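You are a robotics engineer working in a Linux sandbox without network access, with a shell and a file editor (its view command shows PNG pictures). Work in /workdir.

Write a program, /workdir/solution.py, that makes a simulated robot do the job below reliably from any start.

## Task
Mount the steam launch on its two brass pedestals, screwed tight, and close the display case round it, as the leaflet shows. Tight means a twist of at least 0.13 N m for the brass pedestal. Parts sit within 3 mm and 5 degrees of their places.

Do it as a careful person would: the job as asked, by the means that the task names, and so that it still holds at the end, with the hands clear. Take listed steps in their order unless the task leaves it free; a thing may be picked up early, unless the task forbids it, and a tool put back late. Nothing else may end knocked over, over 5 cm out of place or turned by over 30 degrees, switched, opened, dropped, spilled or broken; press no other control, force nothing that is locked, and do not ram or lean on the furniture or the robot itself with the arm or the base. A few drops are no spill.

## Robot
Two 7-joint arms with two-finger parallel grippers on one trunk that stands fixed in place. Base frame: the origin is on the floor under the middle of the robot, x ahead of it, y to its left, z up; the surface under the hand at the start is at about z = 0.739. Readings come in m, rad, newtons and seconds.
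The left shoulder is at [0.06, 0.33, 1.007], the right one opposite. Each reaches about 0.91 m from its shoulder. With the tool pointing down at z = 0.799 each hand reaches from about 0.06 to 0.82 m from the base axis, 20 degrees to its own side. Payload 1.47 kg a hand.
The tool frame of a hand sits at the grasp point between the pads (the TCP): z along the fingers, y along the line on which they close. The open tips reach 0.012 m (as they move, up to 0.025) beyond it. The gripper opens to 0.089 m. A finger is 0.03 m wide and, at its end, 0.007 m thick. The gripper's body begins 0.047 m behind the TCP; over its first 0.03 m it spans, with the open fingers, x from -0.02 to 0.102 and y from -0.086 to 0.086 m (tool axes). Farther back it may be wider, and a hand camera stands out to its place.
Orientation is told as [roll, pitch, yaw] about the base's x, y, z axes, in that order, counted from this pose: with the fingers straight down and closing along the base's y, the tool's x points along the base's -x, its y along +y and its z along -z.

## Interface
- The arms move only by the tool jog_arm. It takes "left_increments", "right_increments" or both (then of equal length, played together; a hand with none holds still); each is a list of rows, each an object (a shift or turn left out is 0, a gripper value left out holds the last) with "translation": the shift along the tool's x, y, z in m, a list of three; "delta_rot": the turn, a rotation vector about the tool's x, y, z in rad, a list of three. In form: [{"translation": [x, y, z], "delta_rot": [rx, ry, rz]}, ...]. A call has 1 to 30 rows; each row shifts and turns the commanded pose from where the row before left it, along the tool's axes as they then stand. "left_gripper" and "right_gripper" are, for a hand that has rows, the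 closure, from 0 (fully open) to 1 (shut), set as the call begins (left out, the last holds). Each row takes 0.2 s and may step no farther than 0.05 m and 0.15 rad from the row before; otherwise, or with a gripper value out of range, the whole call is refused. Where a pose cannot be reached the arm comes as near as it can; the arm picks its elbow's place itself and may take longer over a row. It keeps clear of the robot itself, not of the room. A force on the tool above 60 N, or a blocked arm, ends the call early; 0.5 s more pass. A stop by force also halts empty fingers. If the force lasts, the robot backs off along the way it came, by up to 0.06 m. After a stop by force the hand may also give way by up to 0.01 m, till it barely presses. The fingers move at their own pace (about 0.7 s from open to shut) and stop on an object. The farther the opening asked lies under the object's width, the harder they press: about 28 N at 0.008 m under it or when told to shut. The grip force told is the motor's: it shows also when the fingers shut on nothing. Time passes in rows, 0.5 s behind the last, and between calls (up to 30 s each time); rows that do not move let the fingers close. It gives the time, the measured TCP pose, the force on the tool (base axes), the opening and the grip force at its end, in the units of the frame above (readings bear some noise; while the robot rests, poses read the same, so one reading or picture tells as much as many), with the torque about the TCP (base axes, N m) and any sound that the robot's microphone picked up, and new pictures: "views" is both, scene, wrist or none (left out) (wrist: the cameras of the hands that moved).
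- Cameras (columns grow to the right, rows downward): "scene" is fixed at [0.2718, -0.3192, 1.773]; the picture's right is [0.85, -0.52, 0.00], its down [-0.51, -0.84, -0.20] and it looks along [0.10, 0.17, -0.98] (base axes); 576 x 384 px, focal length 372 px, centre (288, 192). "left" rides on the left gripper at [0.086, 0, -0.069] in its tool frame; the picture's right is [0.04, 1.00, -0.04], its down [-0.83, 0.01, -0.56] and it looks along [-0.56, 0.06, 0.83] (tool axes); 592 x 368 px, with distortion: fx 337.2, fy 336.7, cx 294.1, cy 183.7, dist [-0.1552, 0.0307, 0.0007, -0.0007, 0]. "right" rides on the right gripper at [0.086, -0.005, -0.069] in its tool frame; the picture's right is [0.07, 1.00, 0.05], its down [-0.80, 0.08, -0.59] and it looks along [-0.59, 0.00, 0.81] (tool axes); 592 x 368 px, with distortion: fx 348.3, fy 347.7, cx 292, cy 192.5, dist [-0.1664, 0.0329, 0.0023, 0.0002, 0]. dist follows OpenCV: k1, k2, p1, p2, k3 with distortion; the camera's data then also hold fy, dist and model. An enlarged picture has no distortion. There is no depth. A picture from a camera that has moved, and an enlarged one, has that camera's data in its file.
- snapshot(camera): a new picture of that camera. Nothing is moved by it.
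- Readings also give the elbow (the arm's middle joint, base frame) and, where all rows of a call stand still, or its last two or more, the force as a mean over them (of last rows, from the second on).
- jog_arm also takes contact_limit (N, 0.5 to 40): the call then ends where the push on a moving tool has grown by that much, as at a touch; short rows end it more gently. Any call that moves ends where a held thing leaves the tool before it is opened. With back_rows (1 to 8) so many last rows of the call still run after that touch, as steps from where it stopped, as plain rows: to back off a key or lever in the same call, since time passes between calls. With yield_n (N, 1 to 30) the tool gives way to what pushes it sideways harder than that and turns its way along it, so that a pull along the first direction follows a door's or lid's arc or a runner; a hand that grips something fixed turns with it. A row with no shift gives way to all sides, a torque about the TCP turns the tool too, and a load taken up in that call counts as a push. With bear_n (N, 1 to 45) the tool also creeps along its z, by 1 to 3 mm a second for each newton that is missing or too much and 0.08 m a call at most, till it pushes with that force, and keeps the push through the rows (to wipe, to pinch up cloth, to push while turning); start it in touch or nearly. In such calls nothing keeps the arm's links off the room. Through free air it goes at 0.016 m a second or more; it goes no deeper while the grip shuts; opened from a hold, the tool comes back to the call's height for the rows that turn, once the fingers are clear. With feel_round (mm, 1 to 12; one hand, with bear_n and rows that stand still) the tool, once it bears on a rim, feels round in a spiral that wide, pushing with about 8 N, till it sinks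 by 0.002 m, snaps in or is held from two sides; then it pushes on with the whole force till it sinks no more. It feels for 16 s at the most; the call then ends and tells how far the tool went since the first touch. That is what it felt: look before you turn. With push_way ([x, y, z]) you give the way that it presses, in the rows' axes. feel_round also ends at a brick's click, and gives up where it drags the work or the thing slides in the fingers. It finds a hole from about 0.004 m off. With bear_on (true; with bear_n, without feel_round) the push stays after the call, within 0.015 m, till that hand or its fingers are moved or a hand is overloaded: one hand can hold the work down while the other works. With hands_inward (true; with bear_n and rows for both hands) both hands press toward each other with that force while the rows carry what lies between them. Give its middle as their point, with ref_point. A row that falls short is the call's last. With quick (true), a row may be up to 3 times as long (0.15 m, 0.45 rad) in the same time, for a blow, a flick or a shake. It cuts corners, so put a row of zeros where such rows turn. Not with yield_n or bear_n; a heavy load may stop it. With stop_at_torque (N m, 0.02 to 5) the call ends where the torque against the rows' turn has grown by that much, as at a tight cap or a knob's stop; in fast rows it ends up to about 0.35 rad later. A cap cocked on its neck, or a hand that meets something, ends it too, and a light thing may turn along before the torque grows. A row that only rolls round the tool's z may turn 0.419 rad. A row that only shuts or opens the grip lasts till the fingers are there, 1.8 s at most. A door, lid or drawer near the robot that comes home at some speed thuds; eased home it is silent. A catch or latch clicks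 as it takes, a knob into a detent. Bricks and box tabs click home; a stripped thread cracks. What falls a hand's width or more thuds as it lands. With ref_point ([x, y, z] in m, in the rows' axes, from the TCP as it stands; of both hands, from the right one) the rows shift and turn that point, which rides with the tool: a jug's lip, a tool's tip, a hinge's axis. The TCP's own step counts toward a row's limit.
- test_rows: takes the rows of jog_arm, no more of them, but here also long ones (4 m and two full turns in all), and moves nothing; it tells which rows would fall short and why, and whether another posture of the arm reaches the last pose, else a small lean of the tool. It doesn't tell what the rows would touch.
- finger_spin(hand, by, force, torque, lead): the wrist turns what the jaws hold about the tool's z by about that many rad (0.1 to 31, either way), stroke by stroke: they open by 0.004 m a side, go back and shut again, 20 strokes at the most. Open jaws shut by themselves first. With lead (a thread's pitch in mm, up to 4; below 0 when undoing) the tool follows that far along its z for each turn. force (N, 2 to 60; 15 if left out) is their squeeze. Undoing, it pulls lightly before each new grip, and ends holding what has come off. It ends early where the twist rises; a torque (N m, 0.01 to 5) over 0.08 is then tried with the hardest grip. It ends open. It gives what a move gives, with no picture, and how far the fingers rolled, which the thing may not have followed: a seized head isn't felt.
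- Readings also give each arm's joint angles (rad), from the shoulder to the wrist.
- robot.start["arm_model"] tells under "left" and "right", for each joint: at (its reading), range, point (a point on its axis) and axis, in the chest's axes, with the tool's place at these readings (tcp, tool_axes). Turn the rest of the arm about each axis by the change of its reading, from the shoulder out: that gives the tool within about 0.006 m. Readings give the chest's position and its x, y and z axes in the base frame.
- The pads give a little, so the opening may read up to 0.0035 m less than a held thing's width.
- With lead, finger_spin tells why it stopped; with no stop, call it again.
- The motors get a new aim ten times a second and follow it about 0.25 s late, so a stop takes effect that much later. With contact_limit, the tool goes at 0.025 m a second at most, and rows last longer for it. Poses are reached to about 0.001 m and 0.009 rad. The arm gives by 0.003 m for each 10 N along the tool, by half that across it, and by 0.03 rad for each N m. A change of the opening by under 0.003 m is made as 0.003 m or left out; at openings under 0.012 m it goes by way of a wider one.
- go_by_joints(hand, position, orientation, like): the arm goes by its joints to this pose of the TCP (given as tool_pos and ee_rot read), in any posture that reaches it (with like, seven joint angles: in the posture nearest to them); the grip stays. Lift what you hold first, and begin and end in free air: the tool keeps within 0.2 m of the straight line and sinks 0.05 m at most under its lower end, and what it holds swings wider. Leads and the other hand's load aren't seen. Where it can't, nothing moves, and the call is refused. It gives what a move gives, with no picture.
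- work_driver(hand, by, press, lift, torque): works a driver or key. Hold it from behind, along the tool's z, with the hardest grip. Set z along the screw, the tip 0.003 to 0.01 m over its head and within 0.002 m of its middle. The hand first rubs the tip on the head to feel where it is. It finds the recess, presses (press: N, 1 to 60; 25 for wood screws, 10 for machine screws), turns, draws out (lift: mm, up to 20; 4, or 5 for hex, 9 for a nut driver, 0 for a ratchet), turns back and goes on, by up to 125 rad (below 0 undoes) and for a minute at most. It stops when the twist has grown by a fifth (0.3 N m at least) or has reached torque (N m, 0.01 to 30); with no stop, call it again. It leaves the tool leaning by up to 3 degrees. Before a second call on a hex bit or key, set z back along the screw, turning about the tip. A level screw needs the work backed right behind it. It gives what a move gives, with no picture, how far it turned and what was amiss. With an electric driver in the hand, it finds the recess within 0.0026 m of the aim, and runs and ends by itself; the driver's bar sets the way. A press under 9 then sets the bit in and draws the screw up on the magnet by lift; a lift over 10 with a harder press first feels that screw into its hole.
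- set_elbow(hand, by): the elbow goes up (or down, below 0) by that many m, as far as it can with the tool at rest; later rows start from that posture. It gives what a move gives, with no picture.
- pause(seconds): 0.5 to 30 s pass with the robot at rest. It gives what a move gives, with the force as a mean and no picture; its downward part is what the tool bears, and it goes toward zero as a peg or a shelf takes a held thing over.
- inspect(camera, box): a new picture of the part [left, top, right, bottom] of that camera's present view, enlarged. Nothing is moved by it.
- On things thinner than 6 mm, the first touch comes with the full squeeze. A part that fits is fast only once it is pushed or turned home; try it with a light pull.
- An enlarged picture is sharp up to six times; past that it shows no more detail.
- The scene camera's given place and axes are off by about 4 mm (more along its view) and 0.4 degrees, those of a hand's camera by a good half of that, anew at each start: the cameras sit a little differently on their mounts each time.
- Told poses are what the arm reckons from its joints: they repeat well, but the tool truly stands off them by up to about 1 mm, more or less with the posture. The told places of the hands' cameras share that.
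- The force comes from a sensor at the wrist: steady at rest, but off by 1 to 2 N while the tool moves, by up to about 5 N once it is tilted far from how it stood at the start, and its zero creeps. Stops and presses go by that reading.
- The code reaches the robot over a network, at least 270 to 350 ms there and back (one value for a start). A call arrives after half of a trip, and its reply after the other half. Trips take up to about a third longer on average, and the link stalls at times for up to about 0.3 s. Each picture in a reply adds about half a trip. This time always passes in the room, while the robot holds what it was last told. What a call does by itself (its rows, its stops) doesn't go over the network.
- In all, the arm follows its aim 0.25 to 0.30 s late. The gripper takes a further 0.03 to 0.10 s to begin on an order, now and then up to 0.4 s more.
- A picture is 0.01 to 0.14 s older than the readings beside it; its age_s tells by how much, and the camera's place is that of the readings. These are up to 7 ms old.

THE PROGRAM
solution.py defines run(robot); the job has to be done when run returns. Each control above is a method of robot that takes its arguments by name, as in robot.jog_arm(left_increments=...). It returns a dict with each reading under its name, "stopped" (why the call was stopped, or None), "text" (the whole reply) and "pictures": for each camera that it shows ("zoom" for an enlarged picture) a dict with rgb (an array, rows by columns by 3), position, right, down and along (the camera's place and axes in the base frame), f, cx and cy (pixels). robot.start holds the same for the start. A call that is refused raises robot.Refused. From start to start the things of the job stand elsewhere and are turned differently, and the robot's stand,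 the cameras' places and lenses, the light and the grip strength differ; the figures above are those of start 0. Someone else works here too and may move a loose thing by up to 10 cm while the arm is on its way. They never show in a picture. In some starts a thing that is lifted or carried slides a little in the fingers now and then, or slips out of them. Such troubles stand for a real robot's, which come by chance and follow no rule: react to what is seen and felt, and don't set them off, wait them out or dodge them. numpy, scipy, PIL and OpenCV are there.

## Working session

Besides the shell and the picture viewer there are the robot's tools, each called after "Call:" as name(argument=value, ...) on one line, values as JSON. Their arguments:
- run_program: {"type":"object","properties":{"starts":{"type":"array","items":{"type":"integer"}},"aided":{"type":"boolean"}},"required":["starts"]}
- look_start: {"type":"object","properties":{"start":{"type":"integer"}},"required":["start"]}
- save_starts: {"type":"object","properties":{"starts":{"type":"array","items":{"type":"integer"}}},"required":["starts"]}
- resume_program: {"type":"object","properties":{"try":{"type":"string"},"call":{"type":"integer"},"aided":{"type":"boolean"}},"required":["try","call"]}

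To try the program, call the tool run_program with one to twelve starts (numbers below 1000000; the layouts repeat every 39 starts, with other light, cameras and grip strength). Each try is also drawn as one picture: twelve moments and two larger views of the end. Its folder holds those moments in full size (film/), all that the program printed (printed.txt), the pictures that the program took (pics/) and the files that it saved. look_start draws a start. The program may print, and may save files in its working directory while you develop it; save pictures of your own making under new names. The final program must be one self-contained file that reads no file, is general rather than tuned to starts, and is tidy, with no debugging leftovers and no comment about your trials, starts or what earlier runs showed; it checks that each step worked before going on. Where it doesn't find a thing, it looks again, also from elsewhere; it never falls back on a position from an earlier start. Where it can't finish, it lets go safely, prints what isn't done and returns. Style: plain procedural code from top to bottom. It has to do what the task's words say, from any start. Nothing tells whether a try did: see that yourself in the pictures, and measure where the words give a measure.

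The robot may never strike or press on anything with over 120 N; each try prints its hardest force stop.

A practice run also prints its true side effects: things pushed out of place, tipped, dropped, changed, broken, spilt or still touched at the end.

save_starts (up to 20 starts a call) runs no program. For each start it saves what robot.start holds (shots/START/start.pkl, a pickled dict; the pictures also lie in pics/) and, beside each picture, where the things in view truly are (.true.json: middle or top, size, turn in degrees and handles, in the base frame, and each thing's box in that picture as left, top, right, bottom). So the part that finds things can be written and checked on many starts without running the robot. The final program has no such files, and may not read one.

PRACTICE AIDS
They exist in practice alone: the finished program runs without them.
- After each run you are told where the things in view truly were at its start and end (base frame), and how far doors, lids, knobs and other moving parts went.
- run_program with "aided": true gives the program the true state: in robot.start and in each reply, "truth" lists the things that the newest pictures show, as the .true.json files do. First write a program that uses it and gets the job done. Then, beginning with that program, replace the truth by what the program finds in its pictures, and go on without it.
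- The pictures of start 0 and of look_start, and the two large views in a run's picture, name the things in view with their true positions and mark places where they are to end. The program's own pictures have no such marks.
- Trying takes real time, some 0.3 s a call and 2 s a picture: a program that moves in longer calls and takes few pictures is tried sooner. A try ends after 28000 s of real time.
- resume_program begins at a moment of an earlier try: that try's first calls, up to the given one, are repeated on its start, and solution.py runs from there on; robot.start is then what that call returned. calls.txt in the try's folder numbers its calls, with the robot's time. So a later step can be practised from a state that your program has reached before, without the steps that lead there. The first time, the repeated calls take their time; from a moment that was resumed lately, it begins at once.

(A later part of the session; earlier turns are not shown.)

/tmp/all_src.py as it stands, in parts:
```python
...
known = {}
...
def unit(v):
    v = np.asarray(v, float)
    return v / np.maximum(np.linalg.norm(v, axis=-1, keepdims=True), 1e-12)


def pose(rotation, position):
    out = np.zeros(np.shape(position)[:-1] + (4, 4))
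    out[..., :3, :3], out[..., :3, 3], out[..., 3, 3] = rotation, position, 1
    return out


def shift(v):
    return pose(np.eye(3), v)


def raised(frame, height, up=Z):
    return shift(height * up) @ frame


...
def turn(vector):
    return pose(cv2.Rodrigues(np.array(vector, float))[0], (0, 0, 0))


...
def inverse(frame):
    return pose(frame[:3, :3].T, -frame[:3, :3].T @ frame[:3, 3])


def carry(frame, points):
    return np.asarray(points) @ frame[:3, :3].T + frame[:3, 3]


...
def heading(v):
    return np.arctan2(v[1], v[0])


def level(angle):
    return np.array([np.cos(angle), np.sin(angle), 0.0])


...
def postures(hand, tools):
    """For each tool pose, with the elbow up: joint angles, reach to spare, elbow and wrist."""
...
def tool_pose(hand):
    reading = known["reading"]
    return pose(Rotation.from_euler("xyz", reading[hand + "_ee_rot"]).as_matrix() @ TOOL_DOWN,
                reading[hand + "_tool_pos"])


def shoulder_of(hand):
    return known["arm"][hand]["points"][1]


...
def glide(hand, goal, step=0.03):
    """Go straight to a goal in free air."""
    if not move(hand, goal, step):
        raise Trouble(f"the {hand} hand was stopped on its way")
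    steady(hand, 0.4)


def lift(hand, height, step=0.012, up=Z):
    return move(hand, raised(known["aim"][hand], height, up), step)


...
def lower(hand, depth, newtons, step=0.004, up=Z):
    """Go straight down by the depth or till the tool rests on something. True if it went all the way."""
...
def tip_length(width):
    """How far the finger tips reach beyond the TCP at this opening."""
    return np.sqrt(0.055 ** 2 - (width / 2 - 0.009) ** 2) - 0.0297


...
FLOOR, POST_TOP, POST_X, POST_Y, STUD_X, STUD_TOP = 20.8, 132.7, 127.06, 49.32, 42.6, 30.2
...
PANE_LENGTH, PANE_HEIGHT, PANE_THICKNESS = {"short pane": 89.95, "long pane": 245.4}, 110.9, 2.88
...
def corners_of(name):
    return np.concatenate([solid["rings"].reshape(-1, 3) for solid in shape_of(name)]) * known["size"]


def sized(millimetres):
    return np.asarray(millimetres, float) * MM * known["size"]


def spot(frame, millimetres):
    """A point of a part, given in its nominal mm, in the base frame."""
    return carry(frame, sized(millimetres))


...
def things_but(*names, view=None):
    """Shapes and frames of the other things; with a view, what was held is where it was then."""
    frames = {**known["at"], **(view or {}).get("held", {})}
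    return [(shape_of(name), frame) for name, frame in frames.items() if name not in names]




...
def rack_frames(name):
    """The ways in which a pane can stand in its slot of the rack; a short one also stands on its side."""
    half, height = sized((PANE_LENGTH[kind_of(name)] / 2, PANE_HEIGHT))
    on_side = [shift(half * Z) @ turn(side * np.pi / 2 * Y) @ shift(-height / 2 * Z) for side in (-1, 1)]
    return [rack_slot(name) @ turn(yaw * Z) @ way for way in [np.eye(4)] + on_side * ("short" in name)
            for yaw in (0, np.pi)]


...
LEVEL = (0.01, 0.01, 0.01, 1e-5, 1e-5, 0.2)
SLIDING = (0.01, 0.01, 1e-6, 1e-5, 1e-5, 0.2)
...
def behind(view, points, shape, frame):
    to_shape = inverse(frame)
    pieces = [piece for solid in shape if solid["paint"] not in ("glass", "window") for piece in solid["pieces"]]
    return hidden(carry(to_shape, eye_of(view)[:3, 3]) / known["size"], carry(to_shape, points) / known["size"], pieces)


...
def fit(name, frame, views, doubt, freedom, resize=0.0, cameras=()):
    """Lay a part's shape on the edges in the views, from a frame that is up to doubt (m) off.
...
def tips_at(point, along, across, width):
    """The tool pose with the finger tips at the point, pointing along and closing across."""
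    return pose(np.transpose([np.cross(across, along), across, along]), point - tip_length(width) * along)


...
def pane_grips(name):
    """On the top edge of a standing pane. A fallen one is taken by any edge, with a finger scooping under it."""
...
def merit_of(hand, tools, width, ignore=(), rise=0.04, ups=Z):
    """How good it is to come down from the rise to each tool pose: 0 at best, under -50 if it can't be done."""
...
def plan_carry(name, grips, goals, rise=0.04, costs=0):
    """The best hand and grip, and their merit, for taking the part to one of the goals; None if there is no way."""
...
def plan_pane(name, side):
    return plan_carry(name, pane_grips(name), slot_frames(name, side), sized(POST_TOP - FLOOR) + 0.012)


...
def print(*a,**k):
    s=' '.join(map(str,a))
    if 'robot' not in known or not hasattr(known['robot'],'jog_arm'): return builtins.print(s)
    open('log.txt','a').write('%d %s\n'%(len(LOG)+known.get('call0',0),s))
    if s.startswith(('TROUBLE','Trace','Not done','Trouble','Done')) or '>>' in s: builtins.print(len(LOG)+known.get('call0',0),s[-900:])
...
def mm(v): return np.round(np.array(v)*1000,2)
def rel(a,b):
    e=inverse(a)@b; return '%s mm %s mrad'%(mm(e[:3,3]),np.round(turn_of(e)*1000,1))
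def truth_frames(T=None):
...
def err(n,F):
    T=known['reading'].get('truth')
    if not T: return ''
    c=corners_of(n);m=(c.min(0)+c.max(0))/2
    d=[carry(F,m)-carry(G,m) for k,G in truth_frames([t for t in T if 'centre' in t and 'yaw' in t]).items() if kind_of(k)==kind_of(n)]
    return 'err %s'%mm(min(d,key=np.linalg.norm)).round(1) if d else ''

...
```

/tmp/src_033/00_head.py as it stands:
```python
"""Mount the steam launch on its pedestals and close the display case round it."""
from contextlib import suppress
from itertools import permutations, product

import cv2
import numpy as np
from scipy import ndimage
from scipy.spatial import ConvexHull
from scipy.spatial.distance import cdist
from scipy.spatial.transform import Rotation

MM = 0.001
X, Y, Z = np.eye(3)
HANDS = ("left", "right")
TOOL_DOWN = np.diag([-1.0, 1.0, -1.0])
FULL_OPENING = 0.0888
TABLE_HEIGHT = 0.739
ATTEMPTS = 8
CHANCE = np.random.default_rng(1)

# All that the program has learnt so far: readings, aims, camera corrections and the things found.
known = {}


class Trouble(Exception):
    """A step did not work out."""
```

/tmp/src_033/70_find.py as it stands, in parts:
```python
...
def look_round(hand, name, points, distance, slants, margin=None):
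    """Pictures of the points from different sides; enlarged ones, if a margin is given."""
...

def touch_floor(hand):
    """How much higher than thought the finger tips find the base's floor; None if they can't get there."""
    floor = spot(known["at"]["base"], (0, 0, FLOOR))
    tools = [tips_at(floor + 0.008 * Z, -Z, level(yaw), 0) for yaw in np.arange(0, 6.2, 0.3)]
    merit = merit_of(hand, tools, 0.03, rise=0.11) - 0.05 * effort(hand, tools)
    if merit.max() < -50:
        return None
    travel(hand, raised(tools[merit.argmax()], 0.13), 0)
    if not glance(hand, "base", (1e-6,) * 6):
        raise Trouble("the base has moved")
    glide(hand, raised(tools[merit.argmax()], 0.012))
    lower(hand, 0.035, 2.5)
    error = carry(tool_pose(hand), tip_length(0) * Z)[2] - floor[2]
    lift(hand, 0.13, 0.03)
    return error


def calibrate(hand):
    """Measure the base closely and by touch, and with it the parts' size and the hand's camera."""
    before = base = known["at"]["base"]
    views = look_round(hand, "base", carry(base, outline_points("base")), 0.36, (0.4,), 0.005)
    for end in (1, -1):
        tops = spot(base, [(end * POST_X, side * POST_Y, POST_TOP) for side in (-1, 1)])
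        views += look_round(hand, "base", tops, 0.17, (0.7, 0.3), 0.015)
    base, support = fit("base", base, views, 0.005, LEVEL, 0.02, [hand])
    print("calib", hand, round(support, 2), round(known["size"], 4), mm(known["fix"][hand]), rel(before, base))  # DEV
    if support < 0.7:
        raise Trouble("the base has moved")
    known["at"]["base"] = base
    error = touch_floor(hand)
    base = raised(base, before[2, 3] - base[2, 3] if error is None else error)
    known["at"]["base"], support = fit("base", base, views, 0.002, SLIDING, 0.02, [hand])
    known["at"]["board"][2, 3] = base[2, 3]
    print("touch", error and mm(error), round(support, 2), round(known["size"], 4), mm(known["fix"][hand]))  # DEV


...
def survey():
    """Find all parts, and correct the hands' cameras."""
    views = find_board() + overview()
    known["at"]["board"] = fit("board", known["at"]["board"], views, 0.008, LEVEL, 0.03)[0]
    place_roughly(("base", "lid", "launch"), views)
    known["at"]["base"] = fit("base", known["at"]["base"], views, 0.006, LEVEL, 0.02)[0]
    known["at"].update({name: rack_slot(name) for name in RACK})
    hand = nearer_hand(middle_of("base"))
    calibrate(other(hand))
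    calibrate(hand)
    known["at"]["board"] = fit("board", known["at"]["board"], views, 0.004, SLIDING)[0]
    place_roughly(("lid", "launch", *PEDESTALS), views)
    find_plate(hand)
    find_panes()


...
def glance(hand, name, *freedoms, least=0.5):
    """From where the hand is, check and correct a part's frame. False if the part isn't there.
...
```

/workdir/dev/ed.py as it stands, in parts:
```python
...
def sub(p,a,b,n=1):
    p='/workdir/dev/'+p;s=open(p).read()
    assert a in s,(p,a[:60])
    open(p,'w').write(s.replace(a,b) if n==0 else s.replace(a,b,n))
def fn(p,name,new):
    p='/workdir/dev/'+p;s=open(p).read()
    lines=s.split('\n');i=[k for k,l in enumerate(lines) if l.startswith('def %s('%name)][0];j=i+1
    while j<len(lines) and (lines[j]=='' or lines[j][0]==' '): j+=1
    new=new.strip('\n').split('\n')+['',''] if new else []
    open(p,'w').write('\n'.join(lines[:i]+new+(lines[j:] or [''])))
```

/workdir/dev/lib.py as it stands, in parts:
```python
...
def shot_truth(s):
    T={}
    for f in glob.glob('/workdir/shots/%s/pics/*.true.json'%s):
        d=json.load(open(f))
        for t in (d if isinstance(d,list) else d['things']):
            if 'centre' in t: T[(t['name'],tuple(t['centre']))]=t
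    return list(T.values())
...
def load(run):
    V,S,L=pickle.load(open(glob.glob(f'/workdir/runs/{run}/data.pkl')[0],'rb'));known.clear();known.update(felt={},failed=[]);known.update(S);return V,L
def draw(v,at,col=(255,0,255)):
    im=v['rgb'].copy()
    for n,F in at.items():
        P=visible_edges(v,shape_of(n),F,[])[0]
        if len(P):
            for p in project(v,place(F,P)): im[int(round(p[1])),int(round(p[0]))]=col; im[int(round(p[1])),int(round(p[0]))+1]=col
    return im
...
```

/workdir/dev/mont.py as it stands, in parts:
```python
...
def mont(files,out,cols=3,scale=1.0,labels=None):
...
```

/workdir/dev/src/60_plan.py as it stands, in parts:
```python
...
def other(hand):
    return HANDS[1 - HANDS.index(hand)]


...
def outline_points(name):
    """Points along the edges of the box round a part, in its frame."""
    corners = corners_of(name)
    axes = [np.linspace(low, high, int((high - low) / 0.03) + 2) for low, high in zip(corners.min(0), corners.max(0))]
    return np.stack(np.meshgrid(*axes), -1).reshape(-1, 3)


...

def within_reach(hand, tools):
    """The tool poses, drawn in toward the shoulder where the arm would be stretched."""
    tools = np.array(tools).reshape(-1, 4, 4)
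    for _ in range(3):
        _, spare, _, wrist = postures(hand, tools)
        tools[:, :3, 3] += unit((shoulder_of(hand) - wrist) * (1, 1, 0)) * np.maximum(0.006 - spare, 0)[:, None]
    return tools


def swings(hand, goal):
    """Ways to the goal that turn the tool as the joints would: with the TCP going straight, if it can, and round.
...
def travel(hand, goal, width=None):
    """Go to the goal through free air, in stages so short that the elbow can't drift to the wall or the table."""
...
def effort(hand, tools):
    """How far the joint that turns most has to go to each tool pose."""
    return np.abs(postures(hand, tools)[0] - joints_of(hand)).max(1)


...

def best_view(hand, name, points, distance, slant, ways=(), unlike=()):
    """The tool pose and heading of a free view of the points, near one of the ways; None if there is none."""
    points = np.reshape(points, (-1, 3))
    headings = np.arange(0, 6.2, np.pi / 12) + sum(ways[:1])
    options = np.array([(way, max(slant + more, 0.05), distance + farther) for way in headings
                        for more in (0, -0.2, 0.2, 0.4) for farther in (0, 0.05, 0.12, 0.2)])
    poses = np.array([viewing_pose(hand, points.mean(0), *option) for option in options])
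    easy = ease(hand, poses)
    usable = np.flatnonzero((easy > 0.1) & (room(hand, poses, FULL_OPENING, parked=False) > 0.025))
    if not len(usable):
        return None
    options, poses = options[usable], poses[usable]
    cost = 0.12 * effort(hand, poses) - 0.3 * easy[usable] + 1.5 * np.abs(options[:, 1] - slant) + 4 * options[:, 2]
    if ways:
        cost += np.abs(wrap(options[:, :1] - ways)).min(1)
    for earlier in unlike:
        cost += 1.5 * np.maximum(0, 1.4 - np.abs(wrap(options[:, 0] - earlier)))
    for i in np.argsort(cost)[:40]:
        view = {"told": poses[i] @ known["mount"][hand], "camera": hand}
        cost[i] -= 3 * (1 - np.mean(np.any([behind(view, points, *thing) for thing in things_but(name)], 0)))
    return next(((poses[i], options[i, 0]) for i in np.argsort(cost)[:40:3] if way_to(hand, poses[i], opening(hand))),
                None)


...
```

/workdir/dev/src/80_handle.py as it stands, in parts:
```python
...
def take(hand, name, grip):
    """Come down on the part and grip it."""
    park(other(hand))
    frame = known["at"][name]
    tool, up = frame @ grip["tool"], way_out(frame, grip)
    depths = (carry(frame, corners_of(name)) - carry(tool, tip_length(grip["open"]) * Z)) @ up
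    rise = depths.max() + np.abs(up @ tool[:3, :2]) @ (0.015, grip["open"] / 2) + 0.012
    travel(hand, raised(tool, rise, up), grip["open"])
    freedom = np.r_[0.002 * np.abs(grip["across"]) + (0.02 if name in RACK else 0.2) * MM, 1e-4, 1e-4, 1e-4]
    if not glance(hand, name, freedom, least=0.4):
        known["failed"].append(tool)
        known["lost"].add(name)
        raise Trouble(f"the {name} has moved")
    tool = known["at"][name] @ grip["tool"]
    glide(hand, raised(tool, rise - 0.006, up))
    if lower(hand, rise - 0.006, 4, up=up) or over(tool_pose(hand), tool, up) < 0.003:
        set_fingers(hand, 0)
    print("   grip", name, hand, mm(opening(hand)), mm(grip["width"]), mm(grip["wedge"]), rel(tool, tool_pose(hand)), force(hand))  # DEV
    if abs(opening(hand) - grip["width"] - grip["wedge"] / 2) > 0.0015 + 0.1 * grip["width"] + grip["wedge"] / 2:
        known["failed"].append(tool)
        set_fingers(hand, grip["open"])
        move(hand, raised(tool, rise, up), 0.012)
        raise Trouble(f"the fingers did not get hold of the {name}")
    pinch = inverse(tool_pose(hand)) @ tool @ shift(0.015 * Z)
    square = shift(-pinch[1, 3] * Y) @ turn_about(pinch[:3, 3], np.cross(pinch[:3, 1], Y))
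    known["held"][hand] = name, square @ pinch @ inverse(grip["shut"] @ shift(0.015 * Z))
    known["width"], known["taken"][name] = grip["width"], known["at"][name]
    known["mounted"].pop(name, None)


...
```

```bash
cd /workdir/dev && ./lg 034_start31 50 60 | grep pane; ./lg 034_start31 270 343 | head -40; ./r <<'E'
V,L=load('034_start31')
last=None
for i,(c,a,r) in enumerate(L):
    if c in('snapshot','inspect'):
        s=[(t['centre'],t.get('tilt'),t['yaw']) for t in r.get('truth',[]) if t['name']=='short pane' and t['centre'][1]>.21]
        if len(s)>0:
            k=np.array([x[0] for x in s])
            if last is None or k.shape!=last.shape or np.abs(k-last).max()>.001: print(i+1,s);last=k
E
```

```text
270 watch base 0.9 [-1.39 0.64 -0.21] mm [0.3 -0.1 -0.1] mrad
270 in hand short pane 1 0.85 [0.86 -0. -0.07] mm [-0. -3.3 -0. ] mrad err [-0.5 -0.6 0.7]
272 watch base 0.91 [-1.18 0.63 -0.17] mm [0.4 -0.3 -0.2] mrad
272 in hand short pane 1 0.91 [0.42 -0. 0.3 ] mm [0. -0.7 -0. ] mrad err [-1. -1.2 0.8]
273 over [1.17 0.57 5.21] mm [-0. -3.7 -1.1] mrad
275 watch base 0.89 [-1.16 0.59 -0.36] mm [0.2 -0.5 -0.8] mrad
275 in hand short pane 1 0.87 [-0.96 -0. -0.11] mm [-0. 1.8 0. ] mrad err [-0.8 -0.9 0.5]
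275 feel (0, 0, 0) [0.29 0.27 -10.11] mm [-0. -1.9 -1.1] mrad [0.1 -0.2 -0.5] [0.04, 0.02, 0.01]
281 down [-0.34 0.11 0.06] mm [-0. -0.9 -1.1] mrad [1. 0.4 7. ] [0.04, 0.3, -0.01]
288 confirm short pane 1 0.93 0.99 [-0.23 0.31 -0.2 ] mm [-0. 4. -0.2] mrad
288 plan short pane 1 [('right', -0.27, 0.2), ('left', -1.97, 0.6)]
293 glance short pane 1 [0.87] [0. 1.23 0. ] mm [0. -0. 0.] mrad err [-0. 0.3 0.9]
296 grip short pane 1 right 2.9 2.95 0 [0.4 0.53 -0.17] mm [-3.8 -1. -1. ] mrad [-0.6 -0.1 0.4]
299 glance base [0.92, 0.92] [-0.45 0.32 -0. ] mm [-0. -0. 1.] mrad err [-0.2 -0.2 0.6]
299 watch ((-1.48), array([0.62, 0.03, 1.12]))
302 watch base 0.92 [0.97 -0.89 -0.55] mm [-1.9 0.7 -0.1] mrad
302 in hand short pane 1 0.86 [-0.81 0. 0.14] mm [0. 0.1 -0. ] mrad err [-1.4 0.1 0.7]
304 watch base 0.94 [0.87 -0.75 -0.47] mm [-1.3 0.7 -0.1] mrad
304 in hand short pane 1 0.88 [1.05 0. -0.05] mm [0. -2.9 0. ] mrad err [0.2 -0.2 0.4]
305 over [-0.1 0.27 5.03] mm [4.9 -2.8 -0. ] mrad
307 watch base 0.94 [0.88 -0.82 -0.45] mm [-1.8 0.9 0.4] mrad
307 in hand short pane 1 0.84 [-0.07 0. 0.35] mm [-0. -1.8 0. ] mrad err [-0.7 0.4 1.2]
307 feel (0, 0, 0) [0.05 0.55 -9.42] mm [4.9 -4.6 -0. ] mrad [-0.8 -0.7 -0.1] [0.1, -0.12, 0.01]
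313 down [-0.02 0.52 0.35] mm [2. -4.6 1.4] mrad [-0.6 -0.9 7.1] [-0.06, 0.06, 0.0]
320 confirm short pane 1 0.9 0.99 [-0.1 0.04 -0.46] mm [-0. 1.7 -1. ] mrad
320 == checkpoint s1 call 320 t 767.2 cpu 73
320 plan short pane 2 [('left', 0.0, 0.0)]
326 measure short pane 2 left 0.27 err [-0.6 33.6 40.1] 0.984
335 slot -1 [-0.3 -0.1 -0.04 -0.11]
335 slot 1 [0. 0. 0. 0.01]
335 search [(0.21, -0.02), (0.3, 0.07), (0.42, 0.13), (0.41, 0.08), (0.31, 0.09), (0.91, 0.51), (0.91, 0.51), (0.49, 0.33), (0.83, 0.02)] err [-0.4 -0
339 measure short pane 2 left 0.85 err [0. -0.7 -1.3] 0.013
339 plan short pane 2 []
339 plan short pane 2 []
339 Trouble: there is no way to carry the short pane 2
339 plan short pane 2 []
343 measure short pane 2 left 0.91 err [-0.2 -0.8 -0.4] 0.005
343 plan short pane 2 []
343 plan short pane 2 []
343 Trouble: there is no way to carry the short pane 2
2 [([0.688, 0.253, 0.814], 4, -10.0)]
143 [([0.687, 0.243, 0.801], 39, -5.0)]
267 [([0.685, 0.222, 0.78], 90, -7.0)]
286 [([0.684, 0.222, 0.78], 90, -7.0)]
```

```bash
cd /workdir/dev && ./lg 034_start8 0 50 | grep "calib\|touch"; ./r <<'E'
V,L=load('034_start8')
for i in (389,390,391,392,480,481):
    c,a,r=L[i]
    if 'right_tool_pos' not in r: print(i+1,c);continue
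    print(i+1,c,len(a.get('right_increments',[])),r['right_tool_pos'],r['right_ee_rot'],r['right_joint angles'])
    known['reading'].update(r)
    T=tool_pose('right');j,s,e,w=postures('right',T)
    print('   model',j[0].round(3),s, 'elbow',e[0].round(3),r['right_elbow'])
ims=[];lab=[]
for v in V:
    if v['call'] in(215,287,370,450): ims.append(draw(v,{'pedestal 2':v['at']['pedestal 2']}));lab.append('%d %s'%(v['call'],v['camera']))
mont(ims,'/tmp/a.png',2,.8,lab)
print([(v['call'],v['camera']) for v in V if v['call']<50])
E
./lg 034_start29 260 360 "watch\|in hand\|over \|feel" | grep -i "short\|search" | head -20;  ./lg 034_start25 230 360 "watch\|in hand\|over \|feel" | grep -i "short\|search" | head -20
```

```text
24 calib right 0.95 0.9767 [1.46 -1.47 -1.22 -0.66 1.85 1.16 -2.22] [1.51 0.54 -3.3 ] mm [-0. -0. 3.9] mrad
24 touch None 0.94 0.9746 [1.76 0.72 -2.5 1.37 2.1 0.06 -5.24]
39 calib left 0.94 0.9766 [-0.59 -0.47 1.5 -1.37 0.51 -2.14 -1.52] [-0.93 -0.89 -3.69] mm [-0. -0. -2.2] mrad
46 touch -0.21 0.94 0.9767 [-0.56 -0.6 1.65 -1.45 0.48 -2.02 -1.43]
390 jog_arm 0 [0.369, -0.3299, 1.0677] [0.002, 0.002, 2.402] [0.124, -0.583, -0.089, 2.276, -0.052, 1.447, 0.796]
   model [ 0.003 -0.58   0.     2.278 -0.003  1.444  0.743] [0.2632] elbow [-0.057 -0.33   1.281] [-0.0561, -0.3489, 1.2799]
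391 go_by_joints 0 [0.369, -0.33, 1.0677] [0.002, 0.002, 2.402] [-0.005, -0.579, 0.005, 2.278, 0.0, 1.443, 0.74]
   model [ 0.002 -0.58   0.     2.278 -0.003  1.444  0.742] [0.2632] elbow [-0.057 -0.33   1.281] [-0.057, -0.329, 1.2811]
392 jog_arm 10 [0.4426, -0.2658, 1.3179] [0.057, 0.049, 2.259] [0.117, 0.201, 0.157, 0.661, -0.134, 2.311, 1.068]
   model [ 0.223  0.198  0.     0.664 -0.094  2.307  1.045] [0.0056] elbow [ 0.166 -0.306  1.284] [0.1679, -0.309, 1.2841]
393 jog_arm 13 [0.4125, -0.167, 1.3166] [0.074, 0.152, 2.038] [0.559, 0.344, -0.002, 0.429, -0.225, 2.443, 1.497]
   model [ 0.559  0.36   0.     0.4   -0.229  2.457  1.496] [-0.0001] elbow [ 0.189 -0.249  1.263] [0.1858, -0.2509, 1.2649]
481 snapshot
482 jog_arm 19 [0.3995, -0.1382, 1.3109] [0.057, 0.181, 1.89] [0.62, 0.401, 0.093, 0.351, -0.304, 2.492, 1.73]
   model [ 0.646  0.343  0.     0.457 -0.238  2.441  1.728] [0.0003] elbow [ 0.178 -0.241  1.265] [0.19, -0.2319, 1.2561]
[(3, 'left'), (6, 'right'), (9, 'left'), (14, 'right'), (16, 'right'), (18, 'right'), (20, 'right'), (22, 'right'), (24, 'right'), (30, 'left'), (33, 'left'), (35, 'left'), (37, 'left'), (39, 'left'), (41, 'left'), (49, 'left')]
283 plan short pane 1 [('left', -0.37, 0.36), ('right', -0.97, 0.96)]
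283 plan short pane 1 [('left', -0.21, 0.16)]
283 plan short pane 2 [('left', -0.21, 0.2), ('right', -0.97, 0.6)]
283 plan short pane 2 [('left', -0.03, 0.0)]
283 plan short pane 1 [('left', -0.37, 0.36), ('right', -0.97, 0.96)]
287 measure short pane 1 left 0.87 err [-0.1 -0. -0.7] 0.999
287 plan short pane 1 [('left', -0.47, 0.36), ('right', -0.99, 0.96)]
290 glance short pane 1 [0.93] [0. -0.15 0. ] mm [-0. -0. 0.] mrad err [-0.1 -0.2 -0.7]
293 grip short pane 1 left 2.8 2.85 0 [0.82 0.24 -0.1 ] mm [-3.1 -3.7 -0.9] mrad [0. 0.4 0.1]
319 confirm short pane 1 0.89 0.98 [0.34 -0.57 -0.62] mm [0. -6.2 2.2] mrad
319 plan short pane 2 [('left', -0.03, 0.0)]
323 measure short pane 2 left 0.35 err [1.3 19.4 34.7] 0.992
333 search [(0.37, 0.02), (0.36, 0.09), (0.44, 0.05), (0.44, 0.05), (0.38, -0.0), (0.89, 0.48), (0.7, 0.37), (0.69, 0.38), (0.54, 0.3)] err [0.6 -0.1 
337 measure short pane 2 left 0.84 err [0.8 0.5 -1. ] -0.013
337 plan short pane 2 [('left', -3.74, 3.24), ('left', -4.28, 3.48), ('left', -4.45, 3.23)]
339 glance short pane 2 [0.63] [0. -1.24 0. ] mm [0. -0. -0.] mrad err [0.8 0.5 0.3]
342 grip short pane 2 left 14.8 2.85 23.6 [-0.14 4.14 -7.33] mm [-1.7 11.2 3.3] mrad [0.5 -8.5 3.7]
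264 plan short pane 1 [('left', 0.0, 0.0), ('right', -0.52, 0.4)]
264 plan short pane 1 [('left', 0.0, 0.0), ('right', -0.52, 0.4)]
264 plan short pane 2 [('left', -0.18, 0.0), ('right', -2.47, 0.76)]
264 plan short pane 2 [('left', -0.18, 0.0), ('right', -2.23, 0.76)]
264 plan short pane 1 [('left', 0.0, 0.0), ('right', -0.52, 0.4)]
271 measure short pane 1 left 0.88 err [-0.6 -1.7 0. ] 1.0
271 plan short pane 1 [('left', 0.0, 0.0), ('right', -0.62, 0.6)]
274 glance short pane 1 [0.77] [0. -0.08 0. ] mm [-0. 0. 0.] mrad err [-0.6 -1.8 0. ]
277 grip short pane 1 left 2.8 2.92 0 [-0.22 -0.11 -0.48] mm [2.9 -0.7 1.2] mrad [-1.1 0. 0.4]
301 confirm short pane 1 0.92 1.0 [-0.07 -0.03 0.07] mm [-0. 1.3 1. ] mrad
301 plan short pane 2 [('left', -0.18, 0.0), ('right', -2.23, 0.76)]
305 measure short pane 2 left 0.78 err [-0.8 -1.5 -0.8] 0.999
305 plan short pane 2 [('left', 0.0, 0.0), ('right', -1.13, 0.8)]
307 glance short pane 2 [0.66] [0. -0. -0.] mm [-0. 0. 0.] mrad err [-0.8 -1.5 -0.8]
310 grip short pane 2 left 2.8 2.92 0 [-0.62 0.41 -0.17] mm [2.1 -2.2 -2.5] mrad [-0.9 0.3 0.3]
333 confirm short pane 2 0.95 1.0 [-0.14 0.09 -0.35] mm [0. 2.5 6.5] mrad
```

View /tmp/a.png

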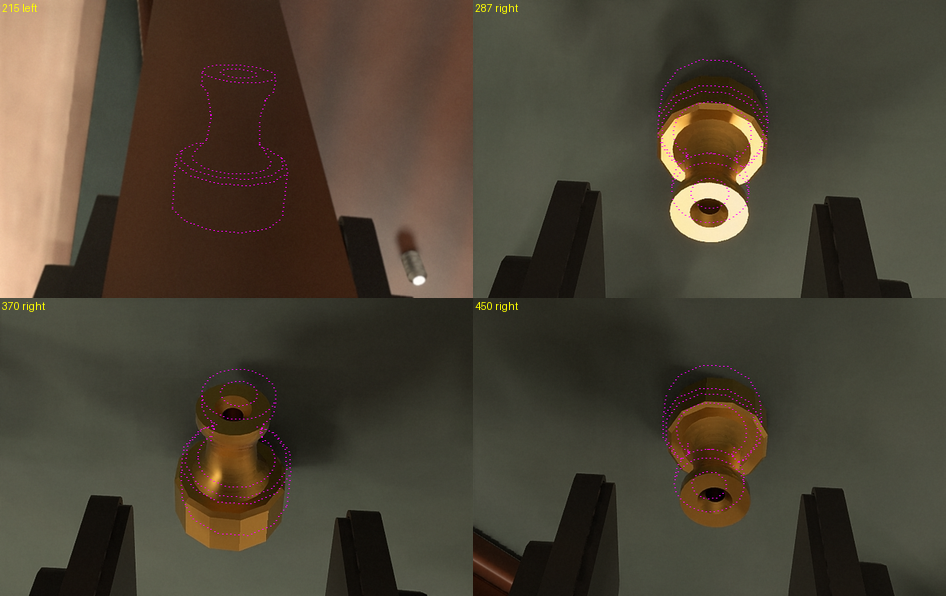

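```bash
cd /workdir/dev && cat src/40_camera.py src/50_fit.py
```

```text
# ---------------------------------------------------------------- cameras

def as_view(picture, camera):
    view = {"rgb": picture["rgb"], "camera": camera, "told": camera_pose(picture),
            "focal": np.array([picture["f"], picture.get("fy", picture["f"])]),
            "centre": np.array([picture["cx"], picture["cy"]]) - 0.5, "dist": picture.get("dist"),
            "held": {name: known["at"][name] for name, _ in known["held"].values()}}
    if camera in HANDS:
        view.update(tool=view["told"] @ inverse(known["mount"][camera]), width=opening(camera))
    return view


def eye_of(view):
    return view["told"] @ nudge(known["fix"][view["camera"]][:6])


def focal_of(view):
    return view["focal"] * (1 + known["fix"][view["camera"]][6])


def through_lens(view, local):
    """Pixels of points that are given in the camera's frame."""
    flat = local[..., :2] / np.maximum(local[..., 2:], 0.01)
    if view["dist"] is not None:
        k1, k2, p1, p2 = view["dist"][:4]
        x, y = flat[..., 0], flat[..., 1]
        r2 = np.minimum(x * x + y * y, 4)
        radial = 1 + k1 * r2 + k2 * r2 * r2
        flat = np.stack([x * radial + 2 * p1 * x * y + p2 * (r2 + 2 * x * x),
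                         y * radial + p1 * (r2 + 2 * y * y) + 2 * p2 * x * y], -1)
    return np.where(local[..., 2:] > 0.01, flat * focal_of(view) + view["centre"], -1e4)


def project(view, points):
    return through_lens(view, carry(inverse(eye_of(view)), points))


def rays(view, pixels):
    flat = (np.reshape(pixels, (-1, 2)) - view["centre"]) / focal_of(view)
    if view["dist"] is not None:
        flat = cv2.undistortPointsIter(flat[:, None], np.eye(3), np.array(view["dist"], float), None, None,
                                       (cv2.TERM_CRITERIA_COUNT, 30, 0))[:, 0]
    return unit(np.c_[flat, np.ones(len(flat))]) @ eye_of(view)[:3, :3].T


def in_frame(view, pixels, margin=2):
    height, width = view["rgb"].shape[:2]
    return np.all((pixels >= margin) & (pixels <= np.array([width, height]) - 1 - margin), -1)


def sample(image, pixels):
    flat = np.reshape(pixels, (-1, pixels.shape[-2], 2)).astype(np.float32)
    parts = [cv2.remap(image, flat[i:i + 30000], None, cv2.INTER_LINEAR, borderMode=cv2.BORDER_REPLICATE)
             for i in range(0, len(flat), 30000)]
    return np.concatenate(parts).reshape(pixels.shape[:-1] + image.shape[2:])


def behind_fingers(view, points):
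    if "tool" not in view:
        return np.zeros(len(points), bool)
    if "fingers" not in view:
        view["fingers"] = [hull_planes(finger) for finger in finger_corners(view["width"])]
    to_tool = inverse(view["tool"])
    return hidden(carry(to_tool, eye_of(view)[:3, 3]), carry(to_tool, points), view["fingers"])


def foreseen_view(camera):
    """The camera's present view, without a new picture."""
    view = as_view(known["lens"][camera], camera)
    if camera in HANDS:
        view.update(tool=tool_pose(camera), told=tool_pose(camera) @ known["mount"][camera])
    return view


def snapshot(camera):
    return as_view(act("snapshot", camera=camera)["pictures"][camera], camera)


def close_up(camera, points, margin=0.01):
    """An enlarged picture of the points with a margin (m) round them."""
    view = foreseen_view(camera)
    points = np.reshape(points, (-1, 3))
    pixels = project(view, points)
    size = np.array(view["rgb"].shape[1::-1])
    border = margin * view["focal"][0] / np.linalg.norm(points - view["told"][:3, 3], axis=1).min()
    low, high = np.clip(pixels.min(0) - border, 0, size), np.clip(pixels.max(0) + border, 0, size)
    half = np.maximum((high - low) / 2, size / 14)
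    middle = np.clip((low + high) / 2, half, size - half)
    box = [int(round(edge)) for edge in (*(middle - half), *(middle + half))]
    return as_view(act("inspect", camera=camera, box=box)["pictures"]["zoom"], camera)


# ---------------------------------------------------------------- fitting shapes to edges

CAMERA_SPREAD = (0.002, 0.002, 0.005, 0.004, 0.004, 0.004, 0.004)
LOOSE = (0.01, 0.01, 0.01, 0.2, 0.2, 0.2)
LEVEL = (0.01, 0.01, 0.01, 1e-5, 1e-5, 0.2)
SLIDING = (0.01, 0.01, 1e-6, 1e-5, 1e-5, 0.2)
CREEPING = (0.0005, 0.0005, 1e-6, 1e-5, 1e-5, 0.005)


def behind(view, points, shape, frame):
    to_shape = inverse(frame)
    pieces = [piece for solid in shape if solid["paint"] not in ("glass", "window") for piece in solid["pieces"]]
    return hidden(carry(to_shape, eye_of(view)[:3, 3]) / known["size"], carry(to_shape, points) / known["size"], pieces)


def visible_edges(view, shape, frame, others):
    """Points, some pixels apart, on those edges of the shape that the view shows, and the edges' directions."""
    edges = np.concatenate([solid["edges"] for solid in shape])
    clear = np.concatenate([np.full(len(solid["edges"]), solid["paint"] == "glass") for solid in shape])
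    eye = carry(inverse(frame), eye_of(view)[:3, 3]) / known["size"]
    sight = eye - edges[:, :2].mean(1)
    facing = np.einsum("nk,nfk->nf", sight, edges[:, 2:]) > 0
    sharp = np.sum(edges[:, 2] * edges[:, 3], 1) < 0.75
    shown = (facing[:, 0] != facing[:, 1]) | (facing[:, 0] & sharp) | clear
    spans = edges[:, 1] - edges[:, 0]
    lengths = view["focal"][0] * np.linalg.norm(np.cross(spans, unit(sight)), axis=1) / np.linalg.norm(sight, axis=1)
    ends = np.cumsum(lengths * shown)
    marks = np.arange(2.0, ends[-1], 5.0)
    which = np.searchsorted(ends, marks)
    shares = 1 - (ends[which] - marks) / lengths[which]
    points = edges[which, 0] + shares[:, None] * spans[which]
    keep = np.flatnonzero(in_frame(view, project(view, place(frame, points)), 4))
    spots = place(frame, points[keep])
    covered = behind_fingers(view, spots)
    for other_shape, other_frame in [(shape, frame), *others]:
        covered |= behind(view, spots, other_shape, other_frame)
    keep = keep[~covered]
    return points[keep], unit(spans[which[keep]]), which[keep], shares[keep]


def edge_marks(view, shape, frame, others, reach):
    """For points on the shape's edges, the steps in colour that lie across them within reach (m)."""
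    points, directions, which, shares = visible_edges(view, shape, frame, others)
    if len(points) < 3:
        return None
    spots = place(frame, points)
    pixels = project(view, spots)
    tangents = unit(project(view, place(frame, points + 0.2 * MM * directions)) - pixels)
    normals = tangents[:, ::-1] * (1, -1)
    grain = np.linalg.norm(spots - eye_of(view)[:3, 3], axis=1) / view["focal"][0]
    half = int(np.clip(reach / np.median(grain), 3, 70)) + 3
    offsets = np.arange(-half, half + 1.0)
    image = view["rgb"].astype(np.float32)
    across = pixels[:, None] + offsets[:, None] * normals[:, None]
    profile = np.mean([sample(image, across + k * tangents[:, None]) for k in (-2.4, -1.2, 0, 1.2, 2.4)], 0)
    slope = np.linalg.norm(ndimage.gaussian_filter1d(profile, 0.9, axis=1, order=1), axis=2)
    strength = slope / (ndimage.gaussian_filter1d(profile.mean(2), 2, axis=1) + 40)
    left, middle, right = slope[:, :-2], slope[:, 1:-1], slope[:, 2:]
    peaks = (middle > left) & (middle >= right)
    finer = np.where(peaks, 0.5 * (left - right) / np.minimum(left - 2 * middle + right, -1e-6), 0)
    weights = peaks * np.clip((strength[:, 1:-1] - 0.012) / 0.06, 0, 1)
    best = np.argsort(-weights, 1)[:, :8]
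    return {"view": view, "points": points, "pixels": pixels, "normals": normals, "grain": grain,
            "which": which, "shares": shares,
            "at": np.take_along_axis(offsets[1:-1] + finer, best, 1), "weights": np.take_along_axis(weights, best, 1)}


def pull_of_edges(marks, offsets, blur):
    """Where the near steps in colour pull each point (pixels), and how surely."""
    width = np.maximum(blur / marks["grain"], 0.7)[:, None]
    near = marks["weights"] * np.exp(-0.5 * ((marks["at"] - offsets[:, None]) / width) ** 2)
    total = near.sum(1)
    return (near * marks["at"]).sum(1) / np.maximum(total, 1e-9), total / (total + 0.25)


def fit(name, frame, views, doubt, freedom, resize=0.0, cameras=()):
    """Lay a part's shape on the edges in the views, from a frame that is up to doubt (m) off.

    freedom tells how far it may shift along and turn about its own axes, resize how far the parts' size may change.
    The cameras named are corrected too. Gives the frame and the share of its edges that were seen.
    """
    shape = shape_of(name)
    middle = corners_of(name)[:, 2].max() / 2 * Z
    spread = np.r_[freedom, CAMERA_SPREAD * len(cameras), [resize] * bool(resize)]
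    values = np.concatenate([np.zeros(6), *(known["fix"][camera] for camera in cameras), [0] * bool(resize)])
    size = known["size"]

    def adopt(trial):
        known["fix"].update({camera: trial[6 + 7 * i:13 + 7 * i] for i, camera in enumerate(cameras)})
        known["size"] = size + trial[-1] * bool(resize)
        return frame @ shift(middle) @ nudge(trial[:6]) @ shift(-middle)

    def offsets(trial):
        moved = adopt(trial)
        return np.concatenate([np.sum((project(m["view"], place(moved, m["points"])) - m["pixels"]) * m["normals"], 1)
                               for m in found])

    support = 0.0
    for blur in np.geomspace(doubt, 0.15 * MM, int(np.log2(doubt / MM) + 5)):
        found = [edge_marks(view, shape, adopt(values), things_but(name, view=view), 3 * blur) for view in views]
        found = [marks for marks in found if marks]
        if not found:
            return frame, 0.0
        marks = {key: np.concatenate([m[key] for m in found]) for key in ("grain", "at", "weights")}
        now = offsets(values)
        slopes = np.transpose([offsets(values + step) - now for step in 1e-6 * np.eye(len(values))]) / 1e-6
        for _ in range(12):
            wanted, sure = pull_of_edges(marks, now, blur)
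            weights = sure / np.maximum(2 * blur / marks["grain"], 1.5) ** 2
            change = np.linalg.solve(slopes.T @ (slopes * weights[:, None]) + np.diag(spread ** -2),
                                     slopes.T @ (weights * (wanted - now)) - values * spread ** -2)
            values, now = values + change, now + slopes @ change
        support = np.mean(sure > 0.25)
    return adopt(values), support
```

```bash
cd /workdir/dev && python3 - <<'E'
from ed import *
fn('src/60_plan.py','within_reach','''
def within_reach(hand, tools):
    """The tool poses, drawn in level toward the shoulder where the arm would be stretched."""
    tools = np.array(tools).reshape(-1, 4, 4)
    for _ in range(3):
        _, spare, _, wrist = postures(hand, tools)
        inward = unit(shoulder_of(hand) - wrist) * (1, 1, 0)
        tools[:, :3, 3] += inward * (np.maximum(0.006 - spare, 0) / np.maximum(np.sum(inward ** 2, 1), 0.1))[:, None]
    return tools
''')
sub('src/60_plan.py','''        view = {"told": poses[i] @ known["mount"][hand], "camera": hand}
        cost[i] -= 3 * (1 - np.mean(np.any([behind(view, points, *thing) for thing in things_but(name)], 0)))
''','''        cost[i] -= 3 * share_in_sight(hand, poses[i], name, points)
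''')
sub('src/60_plan.py','''def best_view(''','''def share_in_sight(hand, tool, name, points):
    """How many of a part's points no other thing hides from the hand's camera at that tool pose."""
    view = {"told": tool @ known["mount"][hand], "camera": hand}
    return 1 - np.mean(np.any([behind(view, points, *thing) for thing in things_but(name)], 0))


def best_view(''')
sub('src/80_handle.py','''    if not glance(hand, name, freedom, least=0.4):''','''    in_sight = share_in_sight(hand, tool_pose(hand), name, carry(frame, outline_points(name))) > 0.4
    if in_sight and not glance(hand, name, freedom, least=0.4):''')
fn('src/70_find.py','touch_floor','''
def touch_floor(hand):
    """The height at which the base stands, as the finger tips find it on its floor; None if they can't get there."""
    floor = spot(known["at"]["base"], (0, 0, FLOOR))
    tools = [tips_at(floor + 0.008 * Z, -Z, level(yaw), 0) for yaw in np.arange(0, 6.2, 0.3)]
    merit = merit_of(hand, tools, 0.03, rise=0.13) - 0.05 * effort(hand, tools)
    if merit.max() < -50:
        return None
    travel(hand, raised(tools[merit.argmax()], 0.13), 0)
    if not glance(hand, "base", (1e-6,) * 6):
        raise Trouble("the base has moved")
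    glide(hand, raised(tools[merit.argmax()], 0.012))
    lower(hand, 0.035, 2.5)
    height = carry(tool_pose(hand), tip_length(0) * Z)[2] - sized(FLOOR)
    lift(hand, 0.13, 0.03)
    return height
''')
fn('src/70_find.py','calibrate','''
def study_base(hand):
    """Look closely at the base and touch it. Gives its frame, the pictures and its height by touch."""
    before = known["at"]["base"]
    views = look_round(hand, "base", carry(before, outline_points("base")), 0.36, (0.4,), 0.005)
    for end in (1, -1):
        tops = spot(before, [(end * POST_X, side * POST_Y, POST_TOP) for side in (-1, 1)])
        views += look_round(hand, "base", tops, 0.17, (0.7, 0.3), 0.015)
    base, support = fit("base", before, views, 0.005, LEVEL, 0.02, [hand])
    print("calib", hand, round(support, 2), round(known["size"], 4), mm(known["fix"][hand]), rel(before, base))  # DEV
    if support < 0.7:
        raise Trouble("the base has moved")
    known["at"]["base"] = base
    return base, views, touch_floor(hand)


def calibrate(near_hand):
    """Measure the base with both hands, and with it the parts' size and the hands' cameras."""
    studies = {hand: study_base(hand) for hand in (other(near_hand), near_hand)}
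    for hand, (base, views, height) in studies.items():
        base[2, 3] = known["at"]["board"][2, 3] = height or studies[near_hand][2] or base[2, 3]
        known["at"]["base"] = fit("base", base, views, 0.002, SLIDING, 0.02, [hand])[0]
        print("touch", height, round(known["size"], 4), mm(known["fix"][hand]), err("base", known["at"]["base"]))  # DEV
''')
sub('src/70_find.py','''    calibrate(other(hand))
''','')
sub('src/00_head.py','ATTEMPTS = 8','ATTEMPTS = 14')
E
./r <<'E'
import time
for run,c,yaw in (('034_start31',(0.687,0.243,0.801),-5),('034_start29',(0.606, 0.273, 0.792),11)):
    V,L=load(run);ck(run,'launch')
    n='short pane 2'
    F=shift(c)@turn(np.radians(yaw)*Z)@turn(np.radians(39)*X)@shift(-sized(PANE_HEIGHT)/2*Z)
    print(mm(carry(inverse(known['at']['board']),carry(F,corners_of(n)))).round()[[0,4]])
    known['at'][n]=F
    for side in(-1,1):
        t=time.time();p=plan_pane(n,side);print(time.time()-t)
        if p: print(p[1]['tool'].round(3),p[1]['open'])
    plan_carry(n,pane_grips(n),rack_frames(n))
for s in (15,19,23,25,29,31,54):
    T=shot_truth(s);B=truth_frames(T)['board']
    if B[0,0]<0: B=B@turn(np.pi*Z)
    print(s,[(t['name'][0],mm(carry(inverse(B),t['centre'])).round().tolist(),t['tilt'],round((t['yaw']-np.degrees(heading(B[:3,0]))+90)%180-90)) for t in T if 'pane' in t['name']])
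E
```

```text
[[ 36. 278.  -2.]
 [ 37. 207.  87.]]
   plan short pane 2 [('right', -3.77, 2.6), ('right', -4.36, 3.27), ('right', -5.24, 2.64)]
2.327549934387207
[[ 0.63  -0.479  0.611 -0.045]
 [-0.344 -0.878 -0.334  0.012]
 [ 0.697  0.    -0.717  0.073]
 [ 0.     0.     0.     1.   ]] 0.03195120627481214
   plan short pane 2 [('left', -5.6, 2.64)]
2.209597587585449
[[ 0.695 -0.247  0.675 -0.055]
 [-0.177 -0.969 -0.172  0.006]
 [ 0.697  0.    -0.717  0.078]
 [ 0.     0.     0.     1.   ]] 0.019951206274812144
   plan short pane 2 []
[[ 20. 269.  -0.]
 [ 19. 199.  85.]]
   plan short pane 2 [('right', -2.63, 2.06), ('left', -2.79, 2.06), ('left', -2.85, 2.56)]
2.80950665473938
[[ 0.921  0.     0.389 -0.036]
 [ 0.187 -0.878 -0.442  0.012]
 [ 0.342  0.479 -0.808  0.107]
 [ 0.     0.     0.     1.   ]] 0.03185484497934947
   plan short pane 2 [('left', -2.18, 1.91), ('left', -3.09, 2.56), ('left', -3.19, 2.06)]
2.6600420475006104
[[ 1.     0.     0.    -0.013]
 [ 0.    -0.765 -0.644  0.011]
 [ 0.     0.644 -0.765  0.1  ]
 [ 0.     0.     0.     1.   ]] 0.03585484497934947
   plan short pane 2 [('left', -2.87, 1.91), ('left', -3.47, 2.06), ('left', -3.77, 3.19)]
15 [('l', [18.0, 314.0, 58.0], 1, 0), ('s', [85.0, 245.0, 54.0], 5, 5), ('l', [17.0, 280.0, 58.0], 1, 0), ('s', [84.0, 202.0, 58.0], 0, 0)]
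19 [('l', [25.0, 321.0, 54.0], 4, 0), ('s', [87.0, 234.0, 58.0], 1, 0), ('l', [22.0, 280.0, 58.0], 1, 0), ('s', [87.0, 201.0, 58.0], 0, 0)]
23 [('l', [17.0, 311.0, 58.0], 1, 0), ('s', [86.0, 247.0, 54.0], 2, 10), ('l', [17.0, 278.0, 58.0], 1, 0), ('s', [83.0, 200.0, 58.0], 0, 0)]
25 [('l', [17.0, 320.0, 60.0], 1, 0), ('s', [78.0, 252.0, 57.0], 2, -5), ('l', [18.0, 285.0, 60.0], 1, 0), ('s', [85.0, 205.0, 60.0], 1, 0)]
29 [('l', [17.0, 313.0, 58.0], 1, 0), ('s', [68.0, 246.0, 54.0], 4, 16), ('l', [18.0, 280.0, 58.0], 1, 0), ('s', [84.0, 202.0, 58.0], 0, 0)]
31 [('l', [20.0, 324.0, 61.0], 1, 0), ('s', [83.0, 253.0, 57.0], 4, -5), ('l', [20.0, 289.0, 61.0], 1, 0), ('s', [88.0, 206.0, 61.0], 1, 0)]
54 [('l', [18.0, 314.0, 58.0], 1, 0), ('s', [84.0, 236.0, 58.0], 0, 0), ('l', [17.0, 280.0, 58.0], 1, 0), ('s', [84.0, 202.0, 58.0], 0, 0)]
```

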